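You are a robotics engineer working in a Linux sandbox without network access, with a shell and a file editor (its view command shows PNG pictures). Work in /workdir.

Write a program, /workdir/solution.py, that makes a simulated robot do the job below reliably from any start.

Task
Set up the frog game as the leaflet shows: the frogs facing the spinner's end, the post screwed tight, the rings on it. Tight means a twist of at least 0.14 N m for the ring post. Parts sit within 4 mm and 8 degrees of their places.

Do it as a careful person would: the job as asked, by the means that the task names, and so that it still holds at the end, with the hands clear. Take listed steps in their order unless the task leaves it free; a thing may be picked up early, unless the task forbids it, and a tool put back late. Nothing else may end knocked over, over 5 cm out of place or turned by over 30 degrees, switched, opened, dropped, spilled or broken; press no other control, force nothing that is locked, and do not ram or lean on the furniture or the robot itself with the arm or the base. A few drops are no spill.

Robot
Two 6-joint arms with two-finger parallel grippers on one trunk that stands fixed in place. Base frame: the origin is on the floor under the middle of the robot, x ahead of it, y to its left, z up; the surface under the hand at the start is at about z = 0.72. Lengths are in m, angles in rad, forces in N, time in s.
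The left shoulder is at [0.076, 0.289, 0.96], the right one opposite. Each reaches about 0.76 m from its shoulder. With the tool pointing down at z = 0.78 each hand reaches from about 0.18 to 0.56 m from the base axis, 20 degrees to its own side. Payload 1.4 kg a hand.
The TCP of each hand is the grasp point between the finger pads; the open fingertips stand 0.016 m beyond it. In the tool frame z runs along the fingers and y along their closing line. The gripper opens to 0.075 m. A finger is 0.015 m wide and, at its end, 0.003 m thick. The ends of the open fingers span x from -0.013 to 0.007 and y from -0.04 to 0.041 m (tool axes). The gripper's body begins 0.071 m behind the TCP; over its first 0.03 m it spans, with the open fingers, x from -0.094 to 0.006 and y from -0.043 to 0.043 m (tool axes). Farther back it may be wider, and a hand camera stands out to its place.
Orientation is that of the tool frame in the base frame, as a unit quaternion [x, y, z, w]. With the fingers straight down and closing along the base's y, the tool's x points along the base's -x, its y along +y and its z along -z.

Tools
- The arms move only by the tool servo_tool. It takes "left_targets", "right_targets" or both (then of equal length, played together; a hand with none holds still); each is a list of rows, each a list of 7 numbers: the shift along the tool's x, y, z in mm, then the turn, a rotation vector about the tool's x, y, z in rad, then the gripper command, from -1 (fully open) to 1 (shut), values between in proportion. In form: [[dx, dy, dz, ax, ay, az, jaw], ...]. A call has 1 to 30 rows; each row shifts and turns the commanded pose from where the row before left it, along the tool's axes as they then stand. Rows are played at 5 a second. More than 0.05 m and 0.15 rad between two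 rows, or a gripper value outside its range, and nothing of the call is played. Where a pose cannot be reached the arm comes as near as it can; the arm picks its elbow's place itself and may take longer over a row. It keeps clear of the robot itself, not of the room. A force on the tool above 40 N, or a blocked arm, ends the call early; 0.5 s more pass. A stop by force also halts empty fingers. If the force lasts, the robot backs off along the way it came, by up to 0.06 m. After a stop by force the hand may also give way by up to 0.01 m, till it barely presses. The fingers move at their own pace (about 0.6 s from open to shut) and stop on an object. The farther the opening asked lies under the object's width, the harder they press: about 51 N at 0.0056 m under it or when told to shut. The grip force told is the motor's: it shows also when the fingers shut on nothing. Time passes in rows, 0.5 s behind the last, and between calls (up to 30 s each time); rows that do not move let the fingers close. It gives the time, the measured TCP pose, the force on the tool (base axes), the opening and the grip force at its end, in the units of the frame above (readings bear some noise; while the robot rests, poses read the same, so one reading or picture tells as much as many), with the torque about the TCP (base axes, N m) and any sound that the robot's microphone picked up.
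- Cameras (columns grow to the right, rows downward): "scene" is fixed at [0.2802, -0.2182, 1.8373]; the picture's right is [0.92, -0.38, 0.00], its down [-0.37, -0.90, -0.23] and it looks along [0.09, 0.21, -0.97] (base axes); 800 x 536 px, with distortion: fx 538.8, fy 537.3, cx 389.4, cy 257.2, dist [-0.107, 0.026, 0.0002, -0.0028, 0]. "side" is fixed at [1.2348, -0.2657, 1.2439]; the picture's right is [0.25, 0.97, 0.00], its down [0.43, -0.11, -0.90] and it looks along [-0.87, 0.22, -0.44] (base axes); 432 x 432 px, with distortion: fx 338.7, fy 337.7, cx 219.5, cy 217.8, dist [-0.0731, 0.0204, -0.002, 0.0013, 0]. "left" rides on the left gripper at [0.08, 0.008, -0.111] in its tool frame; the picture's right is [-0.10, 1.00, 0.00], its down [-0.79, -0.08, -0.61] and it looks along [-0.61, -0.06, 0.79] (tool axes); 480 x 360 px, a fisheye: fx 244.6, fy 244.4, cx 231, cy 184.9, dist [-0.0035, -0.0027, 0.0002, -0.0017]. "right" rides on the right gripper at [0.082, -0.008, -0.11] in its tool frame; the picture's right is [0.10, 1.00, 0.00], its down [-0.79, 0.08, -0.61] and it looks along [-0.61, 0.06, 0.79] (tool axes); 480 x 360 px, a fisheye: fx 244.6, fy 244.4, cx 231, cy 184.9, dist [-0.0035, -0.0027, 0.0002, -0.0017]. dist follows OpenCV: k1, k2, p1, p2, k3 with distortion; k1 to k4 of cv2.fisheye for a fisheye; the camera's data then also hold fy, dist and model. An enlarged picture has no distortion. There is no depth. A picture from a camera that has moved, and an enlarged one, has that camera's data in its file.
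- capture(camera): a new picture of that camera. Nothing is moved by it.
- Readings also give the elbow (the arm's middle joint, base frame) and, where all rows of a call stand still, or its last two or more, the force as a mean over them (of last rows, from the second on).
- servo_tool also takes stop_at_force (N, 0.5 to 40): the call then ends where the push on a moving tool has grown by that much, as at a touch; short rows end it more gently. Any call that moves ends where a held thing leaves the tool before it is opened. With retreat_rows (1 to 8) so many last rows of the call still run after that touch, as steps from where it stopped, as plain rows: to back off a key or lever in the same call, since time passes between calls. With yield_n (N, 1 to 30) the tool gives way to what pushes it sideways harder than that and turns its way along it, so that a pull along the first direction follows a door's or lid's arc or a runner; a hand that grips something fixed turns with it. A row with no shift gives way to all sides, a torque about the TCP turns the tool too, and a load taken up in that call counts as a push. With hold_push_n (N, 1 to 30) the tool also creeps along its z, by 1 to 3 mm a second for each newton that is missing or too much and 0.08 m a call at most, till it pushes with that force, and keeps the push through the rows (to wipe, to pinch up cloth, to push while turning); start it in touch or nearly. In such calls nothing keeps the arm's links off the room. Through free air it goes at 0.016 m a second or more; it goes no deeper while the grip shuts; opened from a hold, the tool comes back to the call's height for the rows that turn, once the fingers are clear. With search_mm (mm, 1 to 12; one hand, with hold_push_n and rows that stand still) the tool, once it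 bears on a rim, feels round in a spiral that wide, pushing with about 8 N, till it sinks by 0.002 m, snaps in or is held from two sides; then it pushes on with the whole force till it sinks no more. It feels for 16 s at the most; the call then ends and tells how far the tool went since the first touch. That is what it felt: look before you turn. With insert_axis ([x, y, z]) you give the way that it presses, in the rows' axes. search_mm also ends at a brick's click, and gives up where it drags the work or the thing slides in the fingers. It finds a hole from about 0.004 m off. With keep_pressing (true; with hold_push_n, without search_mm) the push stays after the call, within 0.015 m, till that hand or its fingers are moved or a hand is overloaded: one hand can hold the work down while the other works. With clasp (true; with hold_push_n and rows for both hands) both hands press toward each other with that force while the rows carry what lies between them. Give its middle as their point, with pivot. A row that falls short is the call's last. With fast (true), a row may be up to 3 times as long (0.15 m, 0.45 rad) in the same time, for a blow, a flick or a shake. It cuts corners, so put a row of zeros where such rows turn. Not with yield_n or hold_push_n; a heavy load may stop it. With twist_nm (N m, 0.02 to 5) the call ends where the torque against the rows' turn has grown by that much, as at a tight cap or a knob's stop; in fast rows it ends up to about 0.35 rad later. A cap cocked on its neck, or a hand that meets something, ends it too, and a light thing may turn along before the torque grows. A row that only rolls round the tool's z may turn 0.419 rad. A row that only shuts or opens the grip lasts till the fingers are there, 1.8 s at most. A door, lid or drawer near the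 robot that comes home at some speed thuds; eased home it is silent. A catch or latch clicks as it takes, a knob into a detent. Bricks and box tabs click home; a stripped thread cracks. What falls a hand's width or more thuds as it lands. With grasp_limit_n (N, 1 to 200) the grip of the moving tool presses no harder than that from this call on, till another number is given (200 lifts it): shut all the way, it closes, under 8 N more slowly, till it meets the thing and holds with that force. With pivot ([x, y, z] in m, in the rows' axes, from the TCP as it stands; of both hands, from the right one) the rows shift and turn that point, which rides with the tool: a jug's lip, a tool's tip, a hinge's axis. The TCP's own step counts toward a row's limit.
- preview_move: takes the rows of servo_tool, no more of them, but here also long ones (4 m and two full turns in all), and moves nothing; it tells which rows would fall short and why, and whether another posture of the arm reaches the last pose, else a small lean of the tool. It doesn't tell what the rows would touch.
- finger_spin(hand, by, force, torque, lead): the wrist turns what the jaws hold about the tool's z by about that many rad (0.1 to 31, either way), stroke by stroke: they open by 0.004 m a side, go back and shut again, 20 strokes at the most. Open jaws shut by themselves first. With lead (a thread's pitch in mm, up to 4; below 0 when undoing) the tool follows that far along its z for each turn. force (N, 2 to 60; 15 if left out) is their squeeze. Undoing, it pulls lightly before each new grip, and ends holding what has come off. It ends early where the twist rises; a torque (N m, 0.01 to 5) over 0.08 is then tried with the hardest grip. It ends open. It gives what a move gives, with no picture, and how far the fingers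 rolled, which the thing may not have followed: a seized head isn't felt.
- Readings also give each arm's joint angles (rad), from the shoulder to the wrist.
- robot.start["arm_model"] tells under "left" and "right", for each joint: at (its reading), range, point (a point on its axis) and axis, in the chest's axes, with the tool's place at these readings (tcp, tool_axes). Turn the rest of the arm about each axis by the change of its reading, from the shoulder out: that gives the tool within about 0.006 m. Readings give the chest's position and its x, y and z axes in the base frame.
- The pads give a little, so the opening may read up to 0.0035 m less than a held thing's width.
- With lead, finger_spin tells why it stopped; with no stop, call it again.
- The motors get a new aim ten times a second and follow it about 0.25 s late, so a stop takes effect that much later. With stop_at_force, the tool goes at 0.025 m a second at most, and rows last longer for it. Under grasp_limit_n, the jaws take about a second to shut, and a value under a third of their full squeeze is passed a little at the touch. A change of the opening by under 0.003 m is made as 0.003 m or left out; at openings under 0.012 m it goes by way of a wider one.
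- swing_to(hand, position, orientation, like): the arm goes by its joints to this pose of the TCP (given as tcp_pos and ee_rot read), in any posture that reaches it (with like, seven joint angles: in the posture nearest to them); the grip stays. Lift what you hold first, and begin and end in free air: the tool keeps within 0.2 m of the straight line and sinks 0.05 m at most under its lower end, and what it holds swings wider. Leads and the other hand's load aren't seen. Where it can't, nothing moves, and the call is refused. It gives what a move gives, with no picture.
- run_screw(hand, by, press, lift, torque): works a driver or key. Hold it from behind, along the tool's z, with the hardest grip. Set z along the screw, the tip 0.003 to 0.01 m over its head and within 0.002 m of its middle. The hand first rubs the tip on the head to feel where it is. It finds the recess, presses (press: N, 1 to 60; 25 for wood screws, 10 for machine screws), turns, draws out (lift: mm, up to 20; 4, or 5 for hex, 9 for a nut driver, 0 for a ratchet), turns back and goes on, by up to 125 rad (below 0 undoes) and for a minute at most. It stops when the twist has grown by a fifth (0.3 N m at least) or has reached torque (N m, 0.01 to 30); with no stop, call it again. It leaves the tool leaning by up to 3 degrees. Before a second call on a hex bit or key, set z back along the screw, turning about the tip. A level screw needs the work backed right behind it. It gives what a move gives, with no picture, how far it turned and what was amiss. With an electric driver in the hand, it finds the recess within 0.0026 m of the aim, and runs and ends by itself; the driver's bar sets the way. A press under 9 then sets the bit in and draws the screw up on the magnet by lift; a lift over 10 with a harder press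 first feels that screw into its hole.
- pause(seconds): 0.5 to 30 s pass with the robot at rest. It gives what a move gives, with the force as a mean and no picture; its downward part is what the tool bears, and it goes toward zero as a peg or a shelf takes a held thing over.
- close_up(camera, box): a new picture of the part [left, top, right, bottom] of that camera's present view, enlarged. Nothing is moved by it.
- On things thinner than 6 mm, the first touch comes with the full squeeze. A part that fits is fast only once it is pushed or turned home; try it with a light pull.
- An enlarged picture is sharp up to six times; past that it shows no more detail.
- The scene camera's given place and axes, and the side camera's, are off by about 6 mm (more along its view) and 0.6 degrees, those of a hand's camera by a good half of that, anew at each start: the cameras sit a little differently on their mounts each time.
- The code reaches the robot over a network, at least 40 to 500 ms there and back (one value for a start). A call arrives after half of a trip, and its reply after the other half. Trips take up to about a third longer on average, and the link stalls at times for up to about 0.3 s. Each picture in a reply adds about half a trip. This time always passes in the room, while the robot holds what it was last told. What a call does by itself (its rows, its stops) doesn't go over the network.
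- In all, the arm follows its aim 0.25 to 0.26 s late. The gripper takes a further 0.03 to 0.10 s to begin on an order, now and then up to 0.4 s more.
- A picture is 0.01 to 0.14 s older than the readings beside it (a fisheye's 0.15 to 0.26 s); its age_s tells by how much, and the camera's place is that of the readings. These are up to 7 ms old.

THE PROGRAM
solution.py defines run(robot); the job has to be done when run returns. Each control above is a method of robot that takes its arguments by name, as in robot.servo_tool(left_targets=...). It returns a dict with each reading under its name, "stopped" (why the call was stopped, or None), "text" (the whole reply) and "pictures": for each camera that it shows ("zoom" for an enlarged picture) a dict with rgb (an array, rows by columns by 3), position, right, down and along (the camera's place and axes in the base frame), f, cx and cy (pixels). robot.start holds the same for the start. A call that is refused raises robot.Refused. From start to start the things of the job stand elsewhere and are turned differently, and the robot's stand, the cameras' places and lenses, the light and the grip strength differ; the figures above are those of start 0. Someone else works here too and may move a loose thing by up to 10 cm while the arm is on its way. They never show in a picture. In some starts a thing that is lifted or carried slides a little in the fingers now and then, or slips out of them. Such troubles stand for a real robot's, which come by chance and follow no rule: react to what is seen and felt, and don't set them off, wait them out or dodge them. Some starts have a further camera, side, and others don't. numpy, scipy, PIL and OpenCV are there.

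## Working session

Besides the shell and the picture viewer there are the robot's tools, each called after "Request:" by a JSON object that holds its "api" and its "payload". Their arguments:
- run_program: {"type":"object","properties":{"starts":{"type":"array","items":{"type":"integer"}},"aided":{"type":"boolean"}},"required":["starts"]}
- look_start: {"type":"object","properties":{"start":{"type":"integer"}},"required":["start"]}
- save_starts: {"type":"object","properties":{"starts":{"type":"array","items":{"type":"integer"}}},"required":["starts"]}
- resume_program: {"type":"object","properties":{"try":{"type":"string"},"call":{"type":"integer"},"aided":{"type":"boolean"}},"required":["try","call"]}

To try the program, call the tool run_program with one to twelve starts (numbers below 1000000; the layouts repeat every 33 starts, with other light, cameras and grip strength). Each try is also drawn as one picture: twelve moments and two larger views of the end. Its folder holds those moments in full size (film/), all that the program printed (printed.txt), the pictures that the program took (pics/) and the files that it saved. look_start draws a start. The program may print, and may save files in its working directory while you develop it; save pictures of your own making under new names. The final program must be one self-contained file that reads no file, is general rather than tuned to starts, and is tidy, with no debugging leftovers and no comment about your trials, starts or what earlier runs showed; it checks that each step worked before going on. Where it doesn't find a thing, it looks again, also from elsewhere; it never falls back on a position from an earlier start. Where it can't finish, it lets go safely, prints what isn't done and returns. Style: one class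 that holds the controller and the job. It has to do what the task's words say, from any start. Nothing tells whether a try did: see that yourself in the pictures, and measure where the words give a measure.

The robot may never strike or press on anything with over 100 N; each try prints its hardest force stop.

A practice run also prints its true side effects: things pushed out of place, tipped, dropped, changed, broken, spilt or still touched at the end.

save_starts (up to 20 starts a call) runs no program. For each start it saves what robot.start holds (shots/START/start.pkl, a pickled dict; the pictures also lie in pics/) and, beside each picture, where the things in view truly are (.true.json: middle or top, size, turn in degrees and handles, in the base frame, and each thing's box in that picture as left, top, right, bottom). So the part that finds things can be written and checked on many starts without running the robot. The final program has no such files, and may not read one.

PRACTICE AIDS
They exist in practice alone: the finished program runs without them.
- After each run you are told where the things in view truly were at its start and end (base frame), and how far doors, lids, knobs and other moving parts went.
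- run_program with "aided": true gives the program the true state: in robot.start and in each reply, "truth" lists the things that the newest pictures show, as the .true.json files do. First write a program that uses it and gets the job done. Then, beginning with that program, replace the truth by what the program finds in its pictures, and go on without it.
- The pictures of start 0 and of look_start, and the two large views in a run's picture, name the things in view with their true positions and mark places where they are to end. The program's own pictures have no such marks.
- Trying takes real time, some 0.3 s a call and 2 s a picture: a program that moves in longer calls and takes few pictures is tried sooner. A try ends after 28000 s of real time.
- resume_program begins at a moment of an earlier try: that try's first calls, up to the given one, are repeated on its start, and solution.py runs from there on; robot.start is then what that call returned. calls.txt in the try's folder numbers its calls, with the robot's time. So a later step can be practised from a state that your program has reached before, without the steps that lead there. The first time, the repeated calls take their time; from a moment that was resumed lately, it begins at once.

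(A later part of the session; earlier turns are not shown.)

```bash
cd /workdir && wc -l src/*.py dev/*.py && cat src/a_geom.py src/b_parts.py
```

```text
   260 src/a_geom.py
   161 src/b_parts.py
   272 src/c_vision.py
    91 src/d_arm.py
   159 src/e_kinds.py
   198 src/f_control.py
   233 src/g_look.py
   234 src/h_handle.py
    43 src/i_job.py
    46 dev/base.py
     4 dev/core.py
    57 dev/fit.py
    58 dev/hooks.py
    27 dev/kin0.py
    25 dev/p1.py
    16 dev/p2.py
     9 dev/p3.py
    38 dev/p4.py
    25 dev/p5.py
    28 dev/p6.py
    28 dev/p7.py
    14 dev/p8.py
    74 dev/pm.py
  2100 total
"""Sets up the frog game with two soft arms, guided by edge models of the parts fitted to camera pictures."""
import functools
import itertools
from types import SimpleNamespace as Record

import cv2
import numpy as np
from scipy.spatial import ConvexHull
from scipy.spatial.transform import Rotation

MM = 0.001
DEG = np.pi / 180
X, Y, Z = np.eye(3)
TABLE = 0.72


# ---------------------------------------------------------------- poses

def turn(vector):
    """Rotation matrix of a rotation vector."""
    return cv2.Rodrigues(np.asarray(vector, float))[0]


def turn_of(matrix):
    return Rotation.from_matrix(matrix[:3, :3]).as_rotvec()


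def pose(place=(0, 0, 0), axes=None):
    T = np.eye(4)
    T[:3, 3] = place
    if axes is not None:
        T[:3, :3] = axes
    return T


def shift(x=0.0, y=0.0, z=0.0):
    return pose((x, y, z))


def spin(vector):
    return pose(axes=turn(vector))


def inverse(T):
    return pose(-T[:3, :3].T @ T[:3, 3], T[:3, :3].T)


def apply(T, points):
    return np.asarray(points) @ T[:3, :3].T + T[:3, 3]


def nudge(T, step):
    """T shifted by step[:3] and turned by step[3:], both along its own axes."""
    return T @ pose(step[:3], turn(step[3:]))


def gap(A, B):
    """The step that nudges A into B."""
    D = inverse(A) @ B
    return np.r_[D[:3, 3], turn_of(D)]


def blend(A, B, share):
    return nudge(A, gap(A, B) * share)


def unit(v):
    return v / np.sqrt(np.einsum('...i,...i', v, v) + 1e-24)[..., None]


def cross(a, b):
    return a[..., [1, 2, 0]] * b[..., [2, 0, 1]] - a[..., [2, 0, 1]] * b[..., [1, 2, 0]]


def wrap(angle, period=2 * np.pi):
    return (angle + period / 2) % period - period / 2


def heading(T):
    return np.arctan2(T[1, 0], T[0, 0])


def upright(T):
    return pose(T[:3, 3], turn(Z * heading(T)))


def wrench(force, point=(0, 0, 0)):
    return np.r_[force, np.cross(point, force)]


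def around(points, margin):
    """The points, and more at a margin round each."""
    return (np.reshape(points, (-1, 1, 3)) + margin * np.r_[np.eye(3), -np.eye(3)]).reshape(-1, 3)


# ---------------------------------------------------------------- shapes (built in mm, kept in m)

def edge_rows(points, along, side_a, side_b, radius, stuff):
    """Edge samples: place, tangent, the normals of the two faces that meet there, rounding and material."""
    rows = np.zeros((len(points), 14))
    rows[:, 0:3], rows[:, 3:6], rows[:, 6:9], rows[:, 9:12] = points, along, side_a, side_b
    rows[:, 12], rows[:, 13] = radius, STUFFS.index(stuff)
    return rows


def spaced(a, b, pitch):
    length = np.linalg.norm(b - a)
    count = max(1, int(round((length - 1.0) / pitch)))
    end = min(0.8 / length, 0.3)
    return a + (end + (1 - 2 * end) * (np.arange(count) + 0.5) / count)[:, None] * (b - a)


def block(corners, stuff, bevel=0.6, pitch=2.0, edges=True):
    """A convex solid with its sharp edges."""
    corners = np.asarray(corners, float)
    hull = ConvexHull(corners)
    planes = hull.equations[np.unique(hull.equations.round(4), axis=0, return_index=True)[1]]
    rows = []
    on = np.abs(corners @ planes[:, :3].T + planes[:, 3]) < 1e-3
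    for i, j in itertools.combinations(range(len(planes)) if edges else (), 2):
        ends = corners[on[:, i] & on[:, j]]
        a, b = planes[i, :3], planes[j, :3]
        if len(ends) < 2 or a @ b > 0.9:
            continue
        along = unit(np.cross(a, b))
        ends = ends[np.argsort(ends @ along)]
        rows.append(edge_rows(spaced(ends[0], ends[-1], pitch) - bevel * (a + b) / (1 + a @ b),
                              along, a, b, bevel, stuff))
    return Record(planes=planes, corners=corners[hull.vertices], rows=rows, stuff=stuff)


def box(x, y, z, stuff, **how):
    return block(list(itertools.product(x, y, z)), stuff, **how)


def circle(middle, radius, count, axis=Z, phase=0.0):
    a = phase + np.arange(count) * 2 * np.pi / count
    first = X if abs(axis[0]) < 0.5 else Y
    out = np.outer(np.cos(a), first) + np.outer(np.sin(a), np.cross(axis, first))
    return np.asarray(middle, float) + radius * out, out


def rim(middle, radius, stuff, axis=Z, slope=0.0, bevel=0.0, pitch=2.0):
    """A round edge between a flat face with normal axis and a wall; a negative radius makes it a hole's."""
    points, out = circle(middle, abs(radius) - np.sign(radius) * bevel,
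                         max(10, int(2 * np.pi * abs(radius) / pitch)), axis)
    wall = unit(np.sign(radius) * out + slope * axis)
    rows = [edge_rows(points - bevel * axis, np.cross(axis, out), axis, wall, bevel, stuff)]
    return Record(planes=None, corners=None, rows=rows, stuff=stuff)


def rod(a, b, radius, stuff, pitch=1.5):
    """A cylinder, of which the two flanks are seen."""
    a, b = np.asarray(a, float), np.asarray(b, float)
    axis = unit(b - a)
    solid = block(np.r_[circle(a, radius, 12, axis)[0], circle(b, radius, 12, axis)[0]], stuff, edges=False)
    solid.rows = [edge_rows(spaced(a, b, pitch), side * axis, 0, 0, radius, stuff) for side in (1, -1)]
    return solid


def shape(pieces, eggs=()):
    """Joins pieces to one model and drops the edges that lie buried or between level faces."""
    solids = [p for p in pieces if p.planes is not None]
    kept = []
    for piece in pieces:
        if not piece.rows:
            continue
        rows = np.concatenate(piece.rows)
        a, b, radius = rows[:, 6:9], rows[:, 9:12], rows[:, 12:13]
        sharp = rows[:, 0:3] + radius * (a + b) / (1 + np.sum(a * b, 1, keepdims=True))
        probes = [sharp + 0.2 * d for d in (a + b, a - b, b - a)]
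        keep = np.ones(len(rows), bool)
        for other in solids:
            if other is piece or piece.planes is None:
                continue
            out, on_a, on_b = [(p @ other.planes[:, :3].T + other.planes[:, 3]).max(1) < 0 for p in probes]
            foot = out & (on_a != on_b) & (other.stuff != piece.stuff)
            keep &= foot | ~(out | on_a | on_b)
            wall = np.where(on_a[:, None], b, a)
            rows[foot, 0:3], rows[foot, 12] = sharp[foot], 0
            rows[foot, 6:9], rows[foot, 9:12] = wall[foot], 0
        kept.append(rows[keep])
    rows = np.concatenate(kept) if kept else np.zeros((0, 14))
    rows[:, [0, 1, 2, 12]] *= MM
    planes = np.concatenate([s.planes for s in solids]) * [1, 1, 1, MM]
    eggs = [(np.asarray(middle) * MM, turn(X * lean * DEG) * np.asarray(radii) * MM, STUFFS.index(stuff))
            for middle, radii, lean, stuff in eggs]
    corners = np.concatenate([s.corners * MM for s in solids]
                             + [m + sign * A.T for m, A, _ in eggs for sign in (1, -1)])
    return Record(rows=rows, planes=planes, eggs=eggs, corners=corners, creases=True,
                  starts=np.cumsum([0] + [len(s.planes) for s in solids[:-1]]),
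                  low=corners.min(0), high=corners.max(0))


def passes(model, points, eye, margin):
    """Which lines of sight from the eye to the points pass within margin of the model's bounds."""
    rays = eye - points + 1e-9
    a, b = (model.low - margin - points) / rays, (model.high + margin - points) / rays
    return np.maximum(np.minimum(a, b).max(-1), 0) < np.minimum(np.maximum(a, b).min(-1), 1)


def hidden(model, points, eye, margin):
    """Which points the model, grown by margin, hides from the eye (all in the model's frame)."""
    result = passes(model, points, eye, 3 * MM)
    if not result.any():
        return result
    points = points[result]
    rays = eye - points
    height = points @ model.planes[:, :3].T + (model.planes[:, 3] - margin)
    rate = rays @ model.planes[:, :3].T + 1e-12
    cut = -height / rate
    enter = np.maximum.reduceat(np.where(rate < 0, cut, 0), model.starts, axis=1)
    leave = np.minimum.reduceat(np.where(rate > 0, cut, 1), model.starts, axis=1)
    hit = (np.maximum(enter, 0) < np.minimum(leave, 1)).any(1)
    if model.eggs:
        squash = np.linalg.inv([axes.T for _, axes, _ in model.eggs])
        p, d = (points - np.array([middle for middle, _, _ in model.eggs])[:, None]) @ squash, rays @ squash
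        pp, pd, dd = [np.einsum('ijk,ijk->ij', *pair) for pair in ((p, p), (p, d), (d, d))]
        t = np.clip(-pd / dd, 0, 1)
        hit |= (pp + t * (2 * pd + t * dd) < 0.94).any(0)
    result[result] = hit
    return result


def outline(model, eye):
    """The edges of a model that the eye sees: points, tangents, the way out of the solid, kind and material.

    Kind 0 is a crease between two faces in view, kind 1 an edge with something else behind or under it.
    """
    rows = model.rows
    middle, along, a, b, radius = rows[:, 0:3], rows[:, 3:6], rows[:, 6:9], rows[:, 9:12], rows[:, 12:13]
    view = unit(eye - middle)
    see_a, see_b = np.sum(view * a, 1), np.sum(view * b, 1)
    flank, foot = ~a.any(1), a.any(1) & ~b.any(1)
    out = unit(cross(along, view))
    crease = (see_a > 0.04) & (see_b > 0.04)
    lead = np.where(crease[:, None], (b - a) * np.where(a[:, 2:] >= b[:, 2:], 1, -1), a + b)
    lead[foot] = a[foot]
    out *= np.where(np.sum(out * lead, 1) < 0, -1, 1)[:, None]
    shade = unit(a * (1 - a[:, 2:]) + b * (1 - b[:, 2:]))
    points = middle + radius * np.where(crease[:, None], shade, out)
    keep = (flank | (see_a > 0.04) | (see_b > 0.04)) & (np.abs(np.sum(view * along, 1)) < 0.97)
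    keep &= ~crease | model.creases
    parts = [(points[keep], along[keep], out[keep], ~crease[keep], rows[keep, 13].astype(int))]
    for centre, axes, stuff in model.eggs:
        e = np.linalg.solve(axes, eye - centre)
        far = np.linalg.norm(e)
        first = unit(cross(e, X + 0.3 * Y))
        t = np.linspace(0, 2 * np.pi, int(np.linalg.norm(axes) / MM * 2.2), endpoint=False)[:, None]
        ring = np.cos(t) * first + np.sin(t) * cross(e / far, first)
        ball = e / far ** 2 + ring * np.sqrt(1 - 1 / far ** 2)
        parts.append((centre + ball @ axes.T, unit(cross(e, ring) @ axes.T), unit(ball @ np.linalg.inv(axes)),
                      np.ones(len(t), bool), np.full(len(t), stuff)))
    points, along, out, kind, stuff = [np.concatenate(column) for column in zip(*parts)]
    keep = ~hidden(model, points + unit(eye - points) * 0.5 * MM, eye, -0.3 * MM)
    return Record(points=points[keep], along=along[keep], out=out[keep], kind=kind[keep], stuff=stuff[keep])


STUFFS = ['wood', 'pale', 'green', 'blue', 'red', 'yellow', 'brass', 'mouth', 'steel', 'black', 'paper']

# ---------------------------------------------------------------- the kit; x to the right, y to the back, z up

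def frame(middle, inner, wall, z, stuff, **how):
    """Four walls round a rectangular opening."""
    (x, y), (a, b) = middle, np.array(inner) / 2
    return ([box((x + s * a, x + s * (a + wall)), (y - b - wall, y + b + wall), z, stuff, **how) for s in (1, -1)]
            + [box((x - a, x + a), (y + s * b, y + s * (b + wall)), z, stuff, **how) for s in (1, -1)])


CORNERS = [(-103, 83), (103, 83), (103, -83), (-103, -83)]
STUD = np.array([85, -128, 8])


def tray_shape():
    pieces = [box((-120, 120), (-100, 100), (0, 8), 'wood', pitch=4),
              box((50, 120), (-150, -100), (0, 8), 'wood', pitch=3),
              rod(STUD, STUD + 10 * Z, 2.9, 'steel', pitch=1), rim(STUD + 10.9 * Z, 2.1, 'steel', slope=1, pitch=1.3)]
    for corner in CORNERS:
        pieces += frame(corner, (18.8, 18.8), 7.6, (8, 36), 'wood', pitch=3)
    for s in (1, -1):
        pieces += [box((s * 120, s * 112), (-66, 66), (8, 36), 'wood', pitch=4),
                   box((-86, 86), (s * 100, s * 92), (8, 36), 'wood', pitch=4)]
        pieces += [box((x, x + 5), (s * 92, s * 84), (8, 36), 'wood', pitch=2.5) for x in (-40.4, -28.6, 23.6, 35.4)]
    return shape(pieces)


def deck_shape():
    """The deck, with its top at z = 0."""
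    pieces = [box((-120, 120), (-100, 100), (-8, 0), 'green', bevel=0, pitch=4), rim((0, -48, 0), -14.9, 'green')]
    pieces += [rim((x, y, 0), -4.25, 'green') for x, y in CORNERS]
    pieces += frame((0, 36), (45.2, 51.2), 3, (0, 6), 'wood', pitch=4)
    pieces += frame((0, 85), (170.8, 6.8), 4, (0, 20), 'wood', pitch=5)
    for s in (1, -1):
        pieces += [rim((s * 60, y, 0), -15.9, 'green', pitch=3) for y in (-18, -66)]
        pieces += frame((s * 60, 40), (31.2, 35.2), 3, (0, 6), 'wood', pitch=4)
        pieces += frame((s * 103, 0), (6.8, 130.8), 4, (0, 12), 'wood', pitch=5)
        xs = (s * 16.5, s * 22.5)
        pieces.append(box(xs, (-56.7, -39.3), (0, 15.4), 'brass', bevel=0.3, pitch=3))
        prong = ((3.8, 15.4), (8.7, 15.4), (8.7, 28), (6.1, 28), (3.8, 24))
        pieces += [block([(x, -48 + t * y, z) for x in xs for y, z in prong], 'brass', bevel=0.3, pitch=3)
                   for t in (1, -1)]
    return shape(pieces)



DIVIDER = [(-91, 0), (91, 0), (91, 44), (-91, 44)]
SIDE_BOARD = [(-65, 0), (65, 0), (65, 75), (40, 75), (-65, 36)]
BACK_BOARD = [(s * x, z) for s in (1, -1) for x, z in ((85, 0), (85, 82), (72, 96.8), (52, 106.7), (27, 113), (0, 115))]
RACKED = [('divider', 76), ('divider', 38), ('side board', 0), ('side board', -38), ('back board', -76)]
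BOARDS = {'divider': (DIVIDER, 'blue'), 'side board': (SIDE_BOARD, 'red'), 'back board': (BACK_BOARD, 'yellow')}
LEG_SLOTS = (-78, -26, 26, 78)


def board_pieces(name, y=0, z=0):
    profile, stuff = BOARDS[name]
    return [block(sorted({(a, y + side, z + b) for a, b in profile for side in (-3, 3)}), stuff, pitch=2.5)]


def rack_pieces():
    return [box((-55, 55), (-90, 90), (0, 6), 'pale', pitch=4)] + [
        box((s * 43, s * 55), (y + t * 3.4, y + t * 9.2), (6, 28), 'pale', pitch=4)
        for _, y in RACKED for s in (1, -1) for t in (1, -1)]


def leg_pieces(x=0, z=0):
    foot = np.array([x, 0, z])
    tip = np.r_[circle(foot + 87 * Z, 3.9, 12)[0], circle(foot + 90 * Z, 1.2, 12)[0]]
    return [box((x - 9, x + 9), (-9, 9), (z, z + 75), 'wood', bevel=1.1, pitch=1.5), block(tip, 'brass', edges=False),
            rod(foot + 75 * Z, foot + 87 * Z, 3.9, 'brass', pitch=1), rim(foot + 87 * Z, 3.9, 'brass', pitch=1)]


def leg_rack_pieces():
    return [box((-98, 98), (-20, 20), (0, 5), 'pale', pitch=3)] + [
        wall for x in LEG_SLOTS for wall in frame((x, 0), (21, 21), 5, (5, 20), 'pale', pitch=3)]


def frog_shape(width, depth):
    """A frog that faces -y."""
    eggs = [((0, 1.3, 10.2), (10.8, 14.1, 9), -31, 'brass'), ((0, -4.2, 25.5), (10.8, 9.4, 4), -47, 'brass'),
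            ((0, -7.9, 17.4), (10.4, 9.1, 4.2), 6, 'brass'), ((0, -8.6, 21.2), (8.7, 5.2, 3.9), -10, 'mouth')]
    for s in (1, -1):
        eggs += [((s * 6.5, -2.2, 29.6), (3, 3, 3), 0, 'brass'), ((s * 11, 6.8, 5.4), (3.6, 8.3, 6.1), 18, 'brass'),
                 ((s * 9.3, -9.1, 6), (2.3, 2.3, 7.1), 0, 'brass')]
    scale = width / 30
    return shape([box((-width / 2, width / 2), (-depth / 2, depth / 2), (0, 12), 'brass', pitch=1.3)],
                 [(np.array(middle) * scale + 12 * Z, np.array(radii) * scale, lean, stuff)
                  for middle, radii, lean, stuff in eggs])


def spinner_shape():
    """The spinner about its middle, with the axle along x."""
    paddle = np.array(list(itertools.product((-15, 15), (-13.9, 13.9), (-1, 1))))
    return shape([rod(-27 * X, 27 * X, 3, 'steel', pitch=1)]
                 + [rim(s * 27 * X, 3, 'steel', axis=s * X, bevel=0.5) for s in (1, -1)]
                 + [block(paddle @ turn(X * s * 45 * DEG), 'steel', bevel=0.4, pitch=1.5) for s in (1, -1)])


def ring_shape():
    outer, inner = circle((0, 0, 0), 14.5, 12)[0], circle((0, 0, 1.2), 7.2, 12)[0]
    pieces = [block([*outer[[k - 1, k]], *inner[[k - 1, k]], *(outer[[k - 1, k]] + 9 * Z),
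                     *(inner[[k - 1, k]] + 6.6 * Z)], 'brass', edges=False) for k in range(12)]
    for s in (1, -1):
        pieces += [rim(Z * (4.5 + s * 4.5), 14.5, 'brass', axis=s * Z, pitch=1.5),
                   rim(Z * (4.5 + s * 4.5), -8.15, 'brass', axis=s * Z, slope=1, pitch=2.5),
                   rim(Z * (4.5 + s * 3.3), -7, 'brass', axis=s * Z, pitch=1.5)]
    return shape(pieces)


def post_shape():
    foot = circle((0, 0, 0), 13.7, 6)[0]
    tip = np.r_[circle(60 * Z, 5.7, 12)[0], circle(63 * Z, 3, 12)[0]]
    return shape([block(np.r_[foot, foot + 13.4 * Z], 'steel', bevel=0, pitch=1.2), block(tip, 'steel', edges=False),
                  rod(13.4 * Z, 60 * Z, 5.7, 'steel'), rim(60 * Z, 5.7, 'steel', pitch=1.5),
                  rim(63 * Z, 3, 'steel', slope=1)])


# ---------------------------------------------------------------- the hand; lengths in mm along the tool's axes

FINGER = [(16, 6.0, -5.0, 0.0, 2.3), (8, 6.5, -14.3, 0.1, 3.6), (-2, 7.2, -22.5, 0.35, 5.0),
          (-12, 7.9, -29.2, 0.6, 6.1), (-22, 8.6, -36.6, 0.85, 9.5), (-34, 9.4, -45.4, 1.15, 14.0),
          (-46, 10.2, -53.1, 1.45, 18.5), (-62, 11.2, -63.0, 1.85, 24.0)]
SIGHT = np.array([-0.3, 0.0, 0.954])  # a line of sight of the hand's camera that passes the fingers
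PAD = np.array([0.0, 0.0, 10.0])
TIP_CORNERS = np.array([[6.0, 0.0, 16.0], [-6.0, 0.0, 16.0]])


def finger_pieces(side, gap_mm):
    """One finger as the hand's camera sees it; a row of FINGER is z, near x, far x, inner y and outer y."""
    cuts = [[(x, side * (gap_mm / 2 + y), z) for x in (near, far) for y in (inner, outer)]
            for z, near, far, inner, outer in FINGER]
    return [block(a + b, 'black', bevel=0, pitch=1.2) for a, b in zip(cuts, cuts[1:])]


@functools.lru_cache(None)
def fingers_shape(gap_mm):
    model = shape(finger_pieces(1, gap_mm) + finger_pieces(-1, gap_mm)
                  + [box((-94, 10), (-70, 70), (-110, -63), 'black', edges=False)])
    rows, model.creases = model.rows, False
    model.rows = rows[((np.abs(rows[:, 5]) > 0.2) & (rows[:, 2] > -30 * MM)) | (rows[:, 2] > 14 * MM)]
    return model


def hand_points(hand):
    """Points round the hand (m), the way each goes as the jaws open, and the room that each wants under it."""
    rows = []
    for z in (16, 11, 5, -1, -8, -15, -22, -29, -36, -43, -50):
        share = (16 - z) / 66
        xs = np.linspace(6 + 4 * share, -6 - 88 * share, 2 + int(share * 5))
        rows += [(x, s * y, z, s, 3 * share) for s in (1, -1) for y in (0, 3 + 20 * share)
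                 for x in (xs if y else xs[[0, -1]])]
    rows += [(x, y, -52, 0, 6) for x in np.linspace(12, -98, 7) for y in (-18, -6, 6, 18)]
    rows += [(x, s * y, z, 0, 6) for x in np.linspace(12, -98, 7) for s in (1, -1) for y, z in ((34, -56), (48, -62))]
    rows += [(x, y, z, 0, 6) for x in (12, -98) for y in (-46, -30, -15, 0, 15, 30, 46) for z in (-75, -100)]
    rows += [(88 + x, 8 * SIDE[hand] + y, -117 + z, 0, 6) for y in (-14, -5, 5, 14)
             for x, z in ((19, 0), (10, 10), (0, 19), (-10, 10), (-19, 0), (10, -10), (0, -19))]
    rows += [(x, 8 * SIDE[hand] + y, -110, 0, 6) for x in range(0, 70, 11) for y in (-5, 5)]
    rows += [(*p, 0, 6) for z, radius in ((-135, 42), (-175, 60)) for p in circle((-44, 0, z), radius, 14)[0]]
    rows = np.array(rows, float)
    return Record(points=rows[:, :3] * MM, opening=np.outer(rows[:, 3] / 2, Y), margin=rows[:, 4] * MM)
```

```bash
cd /workdir && cat src/d_arm.py src/e_kinds.py
```

```text
# ---------------------------------------------------------------- arms

HANDS = ('left', 'right')
SIDE = {'left': 1.0, 'right': -1.0}
DOWN = np.diag([-1.0, 1.0, -1.0])
SHOULDER_OUT, UPPER_ARM, FOREARM, WRIST_DROP = 0.02, 0.264, np.array([0.245, 0.06]), 0.074
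WRIST_TO_TCP = np.array([0.044, 0.0, 0.1663])
JOINT_LOW = np.array([-2.58, -1.535, 0.035, -1.535, -1.535, -2.059])
JOINT_HIGH = np.array([2.58, 2.059, 3.054, 1.535, 1.535, 2.059])
PLAY = np.array([3.0, 7.0, 4.5, 3.2, 3.5, 3.0]) * 1e-3     # how far friction lets a joint trail its command
STIFFNESS = np.array([80.0, 80.0, 80.0, 10.0, 10.0, 10.0])  # N m per rad
OPEN = 75 * MM


def arm_base(hand):
    return np.array([0.06, 0.3 * SIDE[hand], 0.96])


def trunk_shape():
    """The room round the robot's trunk and shoulders that a hand has to keep out of."""
    return shape([box((0, 170), (-460, 460), (0, 868), 'black', edges=False)]
                 + [rod((60, y, 0), (60, y, 1020), 68, 'black') for y in (-300, 300)])


def joints_read(reply, hand):
    """The six joint angles of a reply, counted the same way round for both arms."""
    q, s = reply[hand + '_joint angles'], SIDE[hand]
    return np.array([-s * q[0], q[1], q[3], q[4], s * (q[5] - np.pi / 2), s * q[6]])


def arm_chain(hand, q):
    """The tool's pose for joint angles q, and a point on each joint's axis with that axis."""
    R = turn(Z * q[0])
    across = R[:, 1]
    shoulder = arm_base(hand) + SHOULDER_OUT * R[:, 0]
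    elbow = shoulder + R @ turn(Y * q[1]) @ (Z * UPPER_ARM)
    bend = elbow + R @ turn(Y * (q[1] + q[2] - np.pi / 2)) @ [FOREARM[0], 0, FOREARM[1]]
    R = R @ turn(Y * (q[1] + q[2] + q[3] - np.pi))
    wrist = bend - WRIST_DROP * R[:, 2]
    rolled = R @ turn(X * q[4]) @ turn(Z * q[5])
    axes = rolled @ DOWN
    return (pose(wrist + axes @ WRIST_TO_TCP, axes), np.array([arm_base(hand), shoulder, elbow, bend, wrist, wrist]),
            np.array([Z, across, across, across, R[:, 0], rolled[:, 2]]))


def arm_joints(hand, T, offsets=np.zeros(6)):
    """Joint readings for tool poses (one or a stack), and the room left before a limit: about rad, below 0 if none."""
    wrist = T[..., :3, 3] - T[..., :3, :3] @ WRIST_TO_TCP - arm_base(hand)
    swing = np.arctan2(wrist[..., 1], wrist[..., 0])
    c, s = np.cos(swing)[..., None], np.sin(swing)[..., None]
    R = T[..., :3, :3] @ DOWN
    row0, row1, row2 = c * R[..., 0, :] + s * R[..., 1, :], c * R[..., 1, :] - s * R[..., 0, :], R[..., 2, :]
    pitch = np.arctan2(row0[..., 2], row2[..., 2])
    lean, roll = -np.arcsin(np.clip(row1[..., 2], -1, 1)), np.arctan2(row1[..., 0], row1[..., 1])
    out = np.hypot(wrist[..., 0], wrist[..., 1]) - SHOULDER_OUT + WRIST_DROP * np.sin(pitch)
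    up = wrist[..., 2] + WRIST_DROP * np.cos(pitch)
    span, fore = np.hypot(out, up), np.linalg.norm(FOREARM)
    fold = np.arccos(np.clip((span ** 2 - UPPER_ARM ** 2 - fore ** 2) / (2 * UPPER_ARM * fore), -1, 1))
    lift = np.arctan2(out, up) - np.arctan2(fore * np.sin(fold), UPPER_ARM + fore * np.cos(fold))
    elbow = fold + np.arctan2(FOREARM[1], FOREARM[0])
    q = np.stack([swing, lift, elbow, pitch + np.pi - lift - elbow, lean, roll], -1)
    room = np.minimum(np.minimum(q - JOINT_LOW, JOINT_HIGH - q) - np.abs(offsets), 2).min(-1)
    bent = np.minimum((UPPER_ARM + fore - span) * 12, (fold - offsets[2] - 0.2) * 0.4)
    return q - offsets, np.minimum(room, bent)


def arm_slopes(hand, q, point):
    """How a point that rides on the tool shifts, and how the tool turns, with each joint (base axes)."""
    _, places, axes = arm_chain(hand, q)
    return np.r_[np.cross(axes, point - places).T, axes.T]


def pose_read(reply, hand):
    return pose(reply[hand + '_tcp_pos'], Rotation.from_quat(reply[hand + '_ee_rot']).as_matrix())


def row_length(A, B):
    """The way from A to B in longest rows."""
    step = gap(A, B)
    return max(np.linalg.norm(step[:3]) / 0.044, np.linalg.norm(step[3:]) / 0.135)


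def paced(total):
    """Where rows end along a way of total length: a soft start, at most 1 a row and a very soft end."""
    for count in itertools.count(2):
        k = np.arange(count)
        steps = np.minimum(np.minimum(1, 0.6 * (k + 1)), 0.06 * 3.0 ** k[::-1])
        if steps.sum() >= total:
            return np.cumsum(steps) * total / steps.sum()


# ---------------------------------------------------------------- kinds of parts: symmetry, rests and grips

def turns(axis, count):
    return [spin(axis * 2 * np.pi * k / count) for k in range(count)]


def grips(place, closing, width, tilts, down=-Z, floor=None, cost=0.0, spare=16):
    """Tool poses that pinch a part at place (mm), tilted about the closing line by degrees toward the camera.

    With floor, the lowest corner of the fingertips is put at that height. spare is the extra opening.
    """
    found = []
    for y, tilt in itertools.product((closing, -closing), tilts):
        axes = np.array([np.cross(y, down), y, down]).T @ turn(-Y * tilt * DEG)
        at = np.asarray(place, float) - axes @ PAD
        if floor is not None:
            at[2] = floor - (TIP_CORNERS @ axes[2]).min()
        found.append((pose(at * MM, axes), width * MM, min(width + spare, 75) * MM, cost))
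    return found


def inside(model, points):
    depth = np.maximum.reduceat(points @ model.planes[:, :3].T + model.planes[:, 3], model.starts, axis=1)
    return depth.min(1) < -0.8 * MM


def make_kind(name, model, stuff, holds=(), symmetry=(np.eye(4),), rests=((0, 0, 0),), known=0.6, **more):
    """A kind of part. Grips in which the hand would run into the part itself are left out."""
    hands = [hand_points(hand) for hand in HANDS]
    holds = [hold for hold in holds if not any(
        inside(model, apply(hold[0], hand.points + hand.opening * hold[1])).any() for hand in hands)]
    columns = [np.array(column) for column in zip(*holds)] or [None] * 4
    middle = (model.low + model.high) / 2
    rests = [spin(np.array(degrees) * DEG) for degrees in rests]
    rests = [shift(z=-apply(R, model.corners)[:, 2].min()) @ R for R in rests]
    skin = np.r_[model.corners, model.rows[:, :3]]
    skin = skin[np.unique(np.round(skin / (np.ptp(skin, axis=0).max() / 14)), axis=0, return_index=True)[1]]
    return Record(name=name, model=model, stuff=stuff, symmetry=np.array(symmetry), rests=rests, middle=middle, skin=skin,
                  known=known,
                  radius=np.linalg.norm((model.corners - middle)[:, :2], axis=1).max(),
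                  grips=columns[0], widths=columns[1], openings=columns[2], costs=columns[3], **more)


def alike(kind, A, B):
    """Whether a part is turned the same way at two poses, but for its symmetry."""
    return np.einsum('kij,ij->k', (A @ kind.symmetry)[:, :3, :3], B[:3, :3]).max() > 2.99


def resting(kind, T, floor=TABLE, view=None):
    """The pose near T in which a part rests on a level floor; with a view, on the same line of sight."""
    ups = np.array([rest[2, :3] for rest in kind.rests])
    downs = (T @ kind.symmetry)[:, 2, :3]
    k, r = np.unravel_index(np.argmax(downs @ ups.T), (len(downs), len(ups)))
    level = spin(Z * heading(T @ kind.symmetry[k] @ inverse(kind.rests[r]))) @ kind.rests[r] @ inverse(kind.symmetry[k])
    middle = apply(level, kind.middle)
    place = np.r_[apply(T, kind.middle)[:2], floor + middle[2]]
    return pose((on_level(view, apply(T, kind.middle), place[2]) if view else place) - middle) @ level


def make_kinds():
    tilts = range(-30, 81, 8)
    tops = {'divider': [(x, 34) for x in range(-75, 76, 25)],
            'side board': [(-52, 30), (-30, 38), (-5, 47), (20, 57), (45, 63)],
            'back board': [(s * x, z) for s in (1, -1) for x, z in ((10, 102), (40, 97), (62, 88), (73, 72))]}
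    kinds = [make_kind(name, shape(board_pieces(name)), BOARDS[name][1],
                       [g for x, z in places for g in grips((x, 0, z), Y, 6, tilts, cost=(x / 90) ** 2)],
                       turns(Z, 1 if name == 'side board' else 2)) for name, places in tops.items()]
    for name, width, depth in (('large frog', 44, 50), ('small frog', 30, 34)):
        kinds.append(make_kind(name, frog_shape(width, depth), 'brass',
                               grips((0, 0, 0), X, width, tilts, floor=4.5)
                               + grips((0, 0, 0), Y, depth, tilts, floor=4.5, cost=0.2)))
    kinds += [
        make_kind('leg', shape(leg_pieces()), 'wood',
                  grips((0, 0, 56), X, 18, tilts) + grips((0, 0, 56), Y, 18, tilts), turns(Z, 4)),
        make_kind('spinner', spinner_shape(), 'steel', grips((0, 0, 0), X, 54, range(0, 360, 10), spare=14),
                  [a @ b for a in turns(X, 4) for b in turns(Z, 2)], known=0.5),
        make_kind('ring', ring_shape(), 'brass',
                  [g for S in turns(Z, 24)[:12] for g in grips((0, 0, 0), S[:3, 0], 29, range(-24, 50, 8), floor=0.8)],
                  turns(Z, 24)),
        make_kind('post', post_shape(), 'steel',
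                  [g for S in turns(Z, 12)[:6] for z in (32, 48) for g in grips((0, 0, z), S[:3, 0], 12,
                                                                              range(-80, 81, 10), spare=20)],
                  turns(Z, 6), [(0, 97.5, 0), (0, 0, 0)]),
        make_kind('deck', deck_shape(), 'green', grips((0, -48, 11), X, 45, tilts)),
        make_kind('tray', tray_shape(), 'wood'),
        make_kind('rack', shape(rack_pieces()), 'pale'),
        make_kind('full rack', shape(rack_pieces() + [p for name, y in RACKED for p in board_pieces(name, y, 6)]), 'pale'),
        make_kind('leg rack', shape(leg_rack_pieces()), 'pale', symmetry=turns(Z, 2)),
        make_kind('full leg rack', shape(leg_rack_pieces() + [p for x in LEG_SLOTS for p in leg_pieces(x, 5)]), 'pale')]
    return {kind.name: kind for kind in kinds}


def at(x, y, z, yaw=0):
    return pose(np.array([x, y, z]) * MM, turn(Z * yaw * DEG))


# The leaflet's steps: the part, what it goes on, and its place there.
STEPS = ([('divider', 'tray', at(x, 0, 8, 90)) for x in (-32, 32)]
         + [('leg', 'tray', at(x, y, 8)) for x, y in CORNERS]
         + [('post', 'tray', at(*STUD)), ('deck', 'tray', at(0, 0, 91)), ('large frog', 'deck', at(0, 36, 0))]
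         + [('small frog', 'deck', at(x, 40, 0)) for x in (-60, 60)]
         + [('spinner', 'deck', at(0, -48, 18.4)), ('back board', 'deck', at(0, 85, 0))]
         + [('side board', 'deck', at(x, 0, 0, 90)) for x in (-103, 103)]
         + [('ring', 'tray', at(*STUD + Z * (13.4 + 9 * k))) for k in range(4)])

HOVER, LET_GO, SHORT = 35 * MM, 10 * MM, 3 * MM
SIDE_PUSH, DOWN_PUSH, SWEEP, TWIST = 2.0, 2.5, 9, 0.35

# How a part enters its socket: the depth and half of its foot in mm, its lean along x and y and its skew in degrees.
ENTRIES = {'divider': (28, (91, 3), (1.6, 14), 0.8), 'back board': (20, (85, 3), (1.8, 14), 0),
           'side board': (12, (65, 3), (2.2, 14), 0), 'leg': (28, (9, 9), (9, 8), 0),
           'large frog': (6, (22, 25), (4, 3), 0), 'small frog': (6, (15, 17), (6, 4), 0)}


# ---------------------------------------------------------------- heights over the table

CELL = 2 * MM
MAP_LOW, MAP_SIZE = np.array([0.0, -0.8]), np.array([500, 800])
BERTHS = (2 * MM, 5 * MM, 11 * MM)


def relief(model, T):
    """The top of a model at T: the first map cell under it and the heights from there on."""
    corners = apply(T, model.corners)
    first = np.clip(((corners[:, :2].min(0) - MAP_LOW) / CELL).astype(int) - 1, 0, MAP_SIZE - 1)
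    last = np.clip(((corners[:, :2].max(0) - MAP_LOW) / CELL).astype(int) + 2, first + 1, MAP_SIZE)
    grid = np.stack(np.meshgrid(*map(np.arange, first, last), indexing='ij'), -1)
    back = inverse(T)
    feet = apply(back, np.c_[(grid.reshape(-1, 2) + 0.5) * CELL + MAP_LOW, np.zeros(grid.size // 2)])
    up = back[:3, 2]
    rate = model.planes[:, :3] @ up + 1e-9
    cut = -(feet @ model.planes[:, :3].T + model.planes[:, 3] - 0.3 * MM) / rate
    enter = np.maximum.reduceat(np.where(rate < 0, cut, 0), model.starts, axis=1)
    leave = np.minimum.reduceat(np.where(rate > 0, cut, 2), model.starts, axis=1)
    top = np.where(enter < leave, leave, 0).max(1)
    for middle, axes, _ in model.eggs:
        p, d = np.linalg.solve(axes, (feet - middle).T).T, np.linalg.solve(axes, up)
        root = (p @ d) ** 2 - (d @ d) * (np.sum(p * p, 1) - 1)
        top = np.maximum(top, np.where(root > 0, (np.sqrt(np.abs(root)) - p @ d) / (d @ d), 0))
    return first, top.reshape(grid.shape[:2]).astype(np.float32)


def height_maps(reliefs):
    """Heights of all things, widened by each of the BERTHS."""
    heights = np.full(MAP_SIZE, TABLE, np.float32)
    for (i, j), top in reliefs:
        part = heights[i:i + top.shape[0], j:j + top.shape[1]]
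        np.maximum(part, top, out=part)
    sizes = [2 * int(round(berth / CELL + 0.01)) + 1 for berth in BERTHS]
    return [cv2.dilate(heights, cv2.getStructuringElement(cv2.MORPH_ELLIPSE, (n, n))) for n in sizes]


def headroom(maps, points):
    """How far points lie over each of the height maps."""
    cells = np.clip(((points[..., :2] - MAP_LOW) / CELL).astype(int), 0, MAP_SIZE - 1)
    index = cells[..., 0] * MAP_SIZE[1] + cells[..., 1]
    return np.array([points[..., 2] - heights.ravel()[index] for heights in maps])
```

```bash
cd /workdir && cat src/f_control.py
```

```text
class FrogGame:
    """The controller and the job."""

    def __init__(self, robot):
        self.robot = robot
        self.kinds = make_kinds()
        self.lenses = robot.start['pictures']
        self.scene = camera_told(self.lenses['scene'])
        self.arms = [self.make_arm(hand) for hand in HANDS]
        self.things = []
        self.plate = relief(trunk_shape(), np.eye(4))
        self.read(robot.start)
        for arm in self.arms:
            self.resync(arm)

    # ------------------------------------------------------------ the arms

    def make_arm(self, hand):
        told = pose_read(self.robot.start, hand)
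        return Record(hand=hand, offsets=np.zeros(6), base=np.zeros(3), bias=np.zeros(6), opening=OPEN, held=None,
                      mount=inverse(told) @ camera_told(self.lenses[hand]), mount_support=0.0,
                      body=hand_points(hand), parked=False)

    def read(self, reply):
        self.reply = reply
        for arm in self.arms:
            if arm.hand + '_tcp_pos' in reply:
                arm.q = (joints_read(reply, arm.hand) + arm_joints(arm.hand, pose_read(reply, arm.hand))[0]) / 2
                arm.width = reply[arm.hand + '_gripper_width']
        return reply

    def resync(self, arm):
        """Takes the arm's command to stand where the arm is."""
        arm.aim, arm.slack, arm.load, arm.push = arm.q, np.zeros(6), np.zeros(6), np.zeros(6)
        arm.command = arm_chain(arm.hand, arm.q + arm.bias)[0]

    def tool(self, arm, q=None):
        """The true pose of the tool, as far as the arm is calibrated."""
        return pose(arm.base) @ arm_chain(arm.hand, (arm.q if q is None else q) + arm.offsets)[0]

    def joints(self, arm, T):
        return arm_joints(arm.hand, pose(-arm.base) @ T, arm.offsets)

    def rows(self, arm, aims, loads, openings):
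        """Rows that take the joints through aims, leading by their friction and by the loads they are to bear."""
        rows = []
        for q, load, opening in zip(aims, loads, openings):
            arm.slack = np.clip(arm.slack + 10 * (q + load - arm.aim - arm.load), -PLAY, PLAY)
            command = arm_chain(arm.hand, q + arm.bias + arm.slack + load)[0]
            start, count = arm.command, max(1, int(np.ceil(row_length(arm.command, command) / 1.1)))
            for k in range(count):
                step = gap(arm.command, blend(start, command, (k + 1) / count))
                arm.command = nudge(arm.command, step)
                rows.append([float(v) for v in (*step[:3] / MM, *step[3:], np.clip(1 - 2 * opening / OPEN, -1, 1))])
            arm.aim, arm.load, arm.opening = q, load, opening
        return rows

    def play(self, arm, aims, loads=None, openings=None):
        loads = np.zeros((len(aims), 6)) if loads is None else loads
        openings = np.broadcast_to(arm.opening if openings is None else openings, len(aims))
        self.send(arm, self.rows(arm, aims, loads, openings))

    def send(self, arm, rows):
        arm.parked = False
        for first in range(0, len(rows), 30):
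            reply = self.read(self.robot.servo_tool(**{arm.hand + '_targets': rows[first:first + 30]}))
            if reply['stopped'] or 'out of reach' in reply['text']:
                self.resync(arm)
                raise RuntimeError(f"the {arm.hand} arm was stopped: {reply['stopped'] or 'out of reach'}")

    def learn(self, arm):
        """After a move through free air: puts what the joints missed down to their load."""
        miss = arm.aim - arm.q
        change = np.clip(miss - 0.7 * np.clip(miss, -0.005, 0.005), -0.06, 0.06)
        arm.bias = arm.bias + change
        arm.slack = np.clip(arm.slack + miss - change, -PLAY, PLAY)
        arm.aim = arm.q

    def follow(self, arm, path, speed=1.0, opening=None, free=True):
        """Moves along a path of joint angles from the present aim on; speed is in longest rows, for all or each."""
        path = np.array([arm.aim, *path])
        tools = [arm_chain(arm.hand, q)[0] for q in path]
        way = np.cumsum(np.r_[0, np.array([row_length(a, b) + 1e-9 for a, b in zip(tools, tools[1:])]) / speed])
        ends = paced(way[-1])
        self.play(arm, np.array([np.interp(ends, way, column) for column in path.T]).T, openings=opening)
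        if free:
            self.learn(arm)

    def line(self, arm, *goals):
        """The joint path along straight lines through tool poses."""
        tools, start = [], self.tool(arm, arm.aim)
        for goal in goals:
            count = int(3 * row_length(start, goal)) + 1
            tools += [pose(start[:3, 3] + (goal - start)[:3, 3] * share, blend(start, goal, share)[:3, :3])
                      for share in np.arange(1, count + 1) / count]
            start = goal
        path, room = self.joints(arm, np.array(tools))
        if room.min() < -0.04:
            raise RuntimeError(f'the {arm.hand} arm cannot reach along its way')
        return path

    def glide(self, arm, *goals, **how):
        self.follow(arm, self.line(arm, *goals), **how)

    def settle(self, arm, goal, within):
        """Brings the tool to a pose in free air, to within so many metres."""
        for _ in range(4):
            miss = gap(self.tool(arm), goal)
            if np.linalg.norm(miss[:3]) + 0.04 * np.linalg.norm(miss[3:]) < within:
                return
            self.glide(arm, goal, speed=0.5)

    def jaws(self, arm, opening):
        arm.opening = opening
        self.send(arm, [[0.0] * 6 + [float(1 - 2 * opening / OPEN)]])

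    def press(self, arm, *stages):
        """Takes the held part through stages: a pose, the wrench that it is to exert there, and a count of rows."""
        aims, loads = [], []
        start, back = self.tool(arm, arm.aim) @ arm.grip, inverse(arm.grip)
        for goal, push, count in stages:
            push = np.kron(np.eye(2), goal[:3, :3]) @ push
            for share in np.arange(1, count + 1) / count:
                T = blend(start, goal, share)
                aims.append(self.joints(arm, T @ back)[0])
                slopes = arm_slopes(arm.hand, aims[-1] + arm.offsets, T[:3, 3] - arm.base)
                loads.append(slopes.T @ (arm.push + share * (push - arm.push)) / STIFFNESS)
            start, arm.push = goal, push
        self.play(arm, aims, loads)

    def relax(self, arm, opening=None):
        """Takes all push off the arm where it stands, and then sets its jaws."""
        arm.aim, arm.slack, arm.load, arm.push = arm.q, np.zeros(6), np.zeros(6), np.zeros(6)
        self.play(arm, [arm.q] * 2, openings=[arm.opening, arm.opening if opening is None else opening])

    def maps(self, without=()):
        """Height maps of all that stands on the table, and of the robot's own shoulder plate."""
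        reliefs = [self.plate]
        for thing in self.things:
            if not any(thing is other for other in (*without, *[arm.held for arm in self.arms])):
                if thing.relief is None or np.abs(gap(thing.relief[0], thing.T)).max() > 0.001:
                    thing.relief = thing.T, relief(thing.kind.model, thing.T)
                reliefs.append(thing.relief[1])
        return height_maps(reliefs)

    def clearance(self, arm, tools, maps, openings=None, load=None):
        """The least room under the hand at each tool pose, for each berth; load are more points that ride along."""
        openings = np.broadcast_to(arm.opening if openings is None else openings, len(tools))
        points, margin = arm.body.points + arm.body.opening * openings[:, None, None], arm.body.margin
        if load is not None:
            points = np.concatenate([points, np.broadcast_to(load, (len(tools), *load.shape))], 1)
            margin = np.r_[margin, np.zeros(len(load))]
        return (headroom(maps, points @ tools[:, :3, :3].transpose(0, 2, 1) + tools[:, None, :3, 3]) - margin).min(-1)

    def travel(self, arm, goal, opening=None):
        """Takes the tool to a far pose: up out of the things, over them by the joints, and down."""
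        maps = self.maps()
        load = apply(arm.grip, arm.held.kind.skin) if arm.held else None
        widest = max(arm.opening, opening or 0)

        def room_along(path):
            return self.clearance(arm, np.array([self.tool(arm, q) for q in path]), maps, widest, load)[2]

        def ascent(T):
            path, room = self.joints(arm, np.array([shift(z=z) @ T for z in np.arange(0, 0.2, 0.008)]))
            done = (room_along(path) > 0.015) | (np.r_[room[1:], -1] < min(room[0], 0.03))
            return path[:np.argmax(done) + 1]

        def raised(q, angle):
            return np.clip(q + angle * np.array([0, -1, 0, 1, 0, 0]), np.minimum(JOINT_LOW, q), np.maximum(JOINT_HIGH, q))

        up, down = ascent(self.tool(arm, arm.aim)), ascent(goal)[::-1]
        count = int(np.abs(down[0] - up[-1]).max() / 0.04) + 2
        best = None
        for a, b in sorted(itertools.product((0, 0.06, 0.14, 0.28, 0.5), repeat=2), key=sum):
            over = np.linspace(raised(up[-1], a), raised(down[0], b), count)
            room = room_along(over)
            wanted = np.minimum(0.012 + 0.012 * np.minimum(np.arange(count), np.arange(count)[::-1]), 0.03)
            if best is None or (room - wanted).min() > best[0]:
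                best = (room - wanted).min(), over
            if best[0] >= 0:
                break
        over = best[1]
        path = np.concatenate([up, np.linspace(up[-1], over[0], 4), over, np.linspace(over[-1], down[0], 4), down])
        self.follow(arm, path, np.interp(room_along(path), (0.005, 0.03), (0.4, 1.0)), opening)

    def park(self, arm):
        if not arm.parked:
            side = SIDE[arm.hand]
            self.travel(arm, pose((0.15, 0.53 * side, 1.02), turn(Z * side * 1.2) @ turn(-Y * 0.3) @ DOWN))
            arm.parked = True

    def take_over(self, arm):
        """Makes way for an arm."""
        for other in self.arms:
            if other is not arm:
                self.park(other)
```

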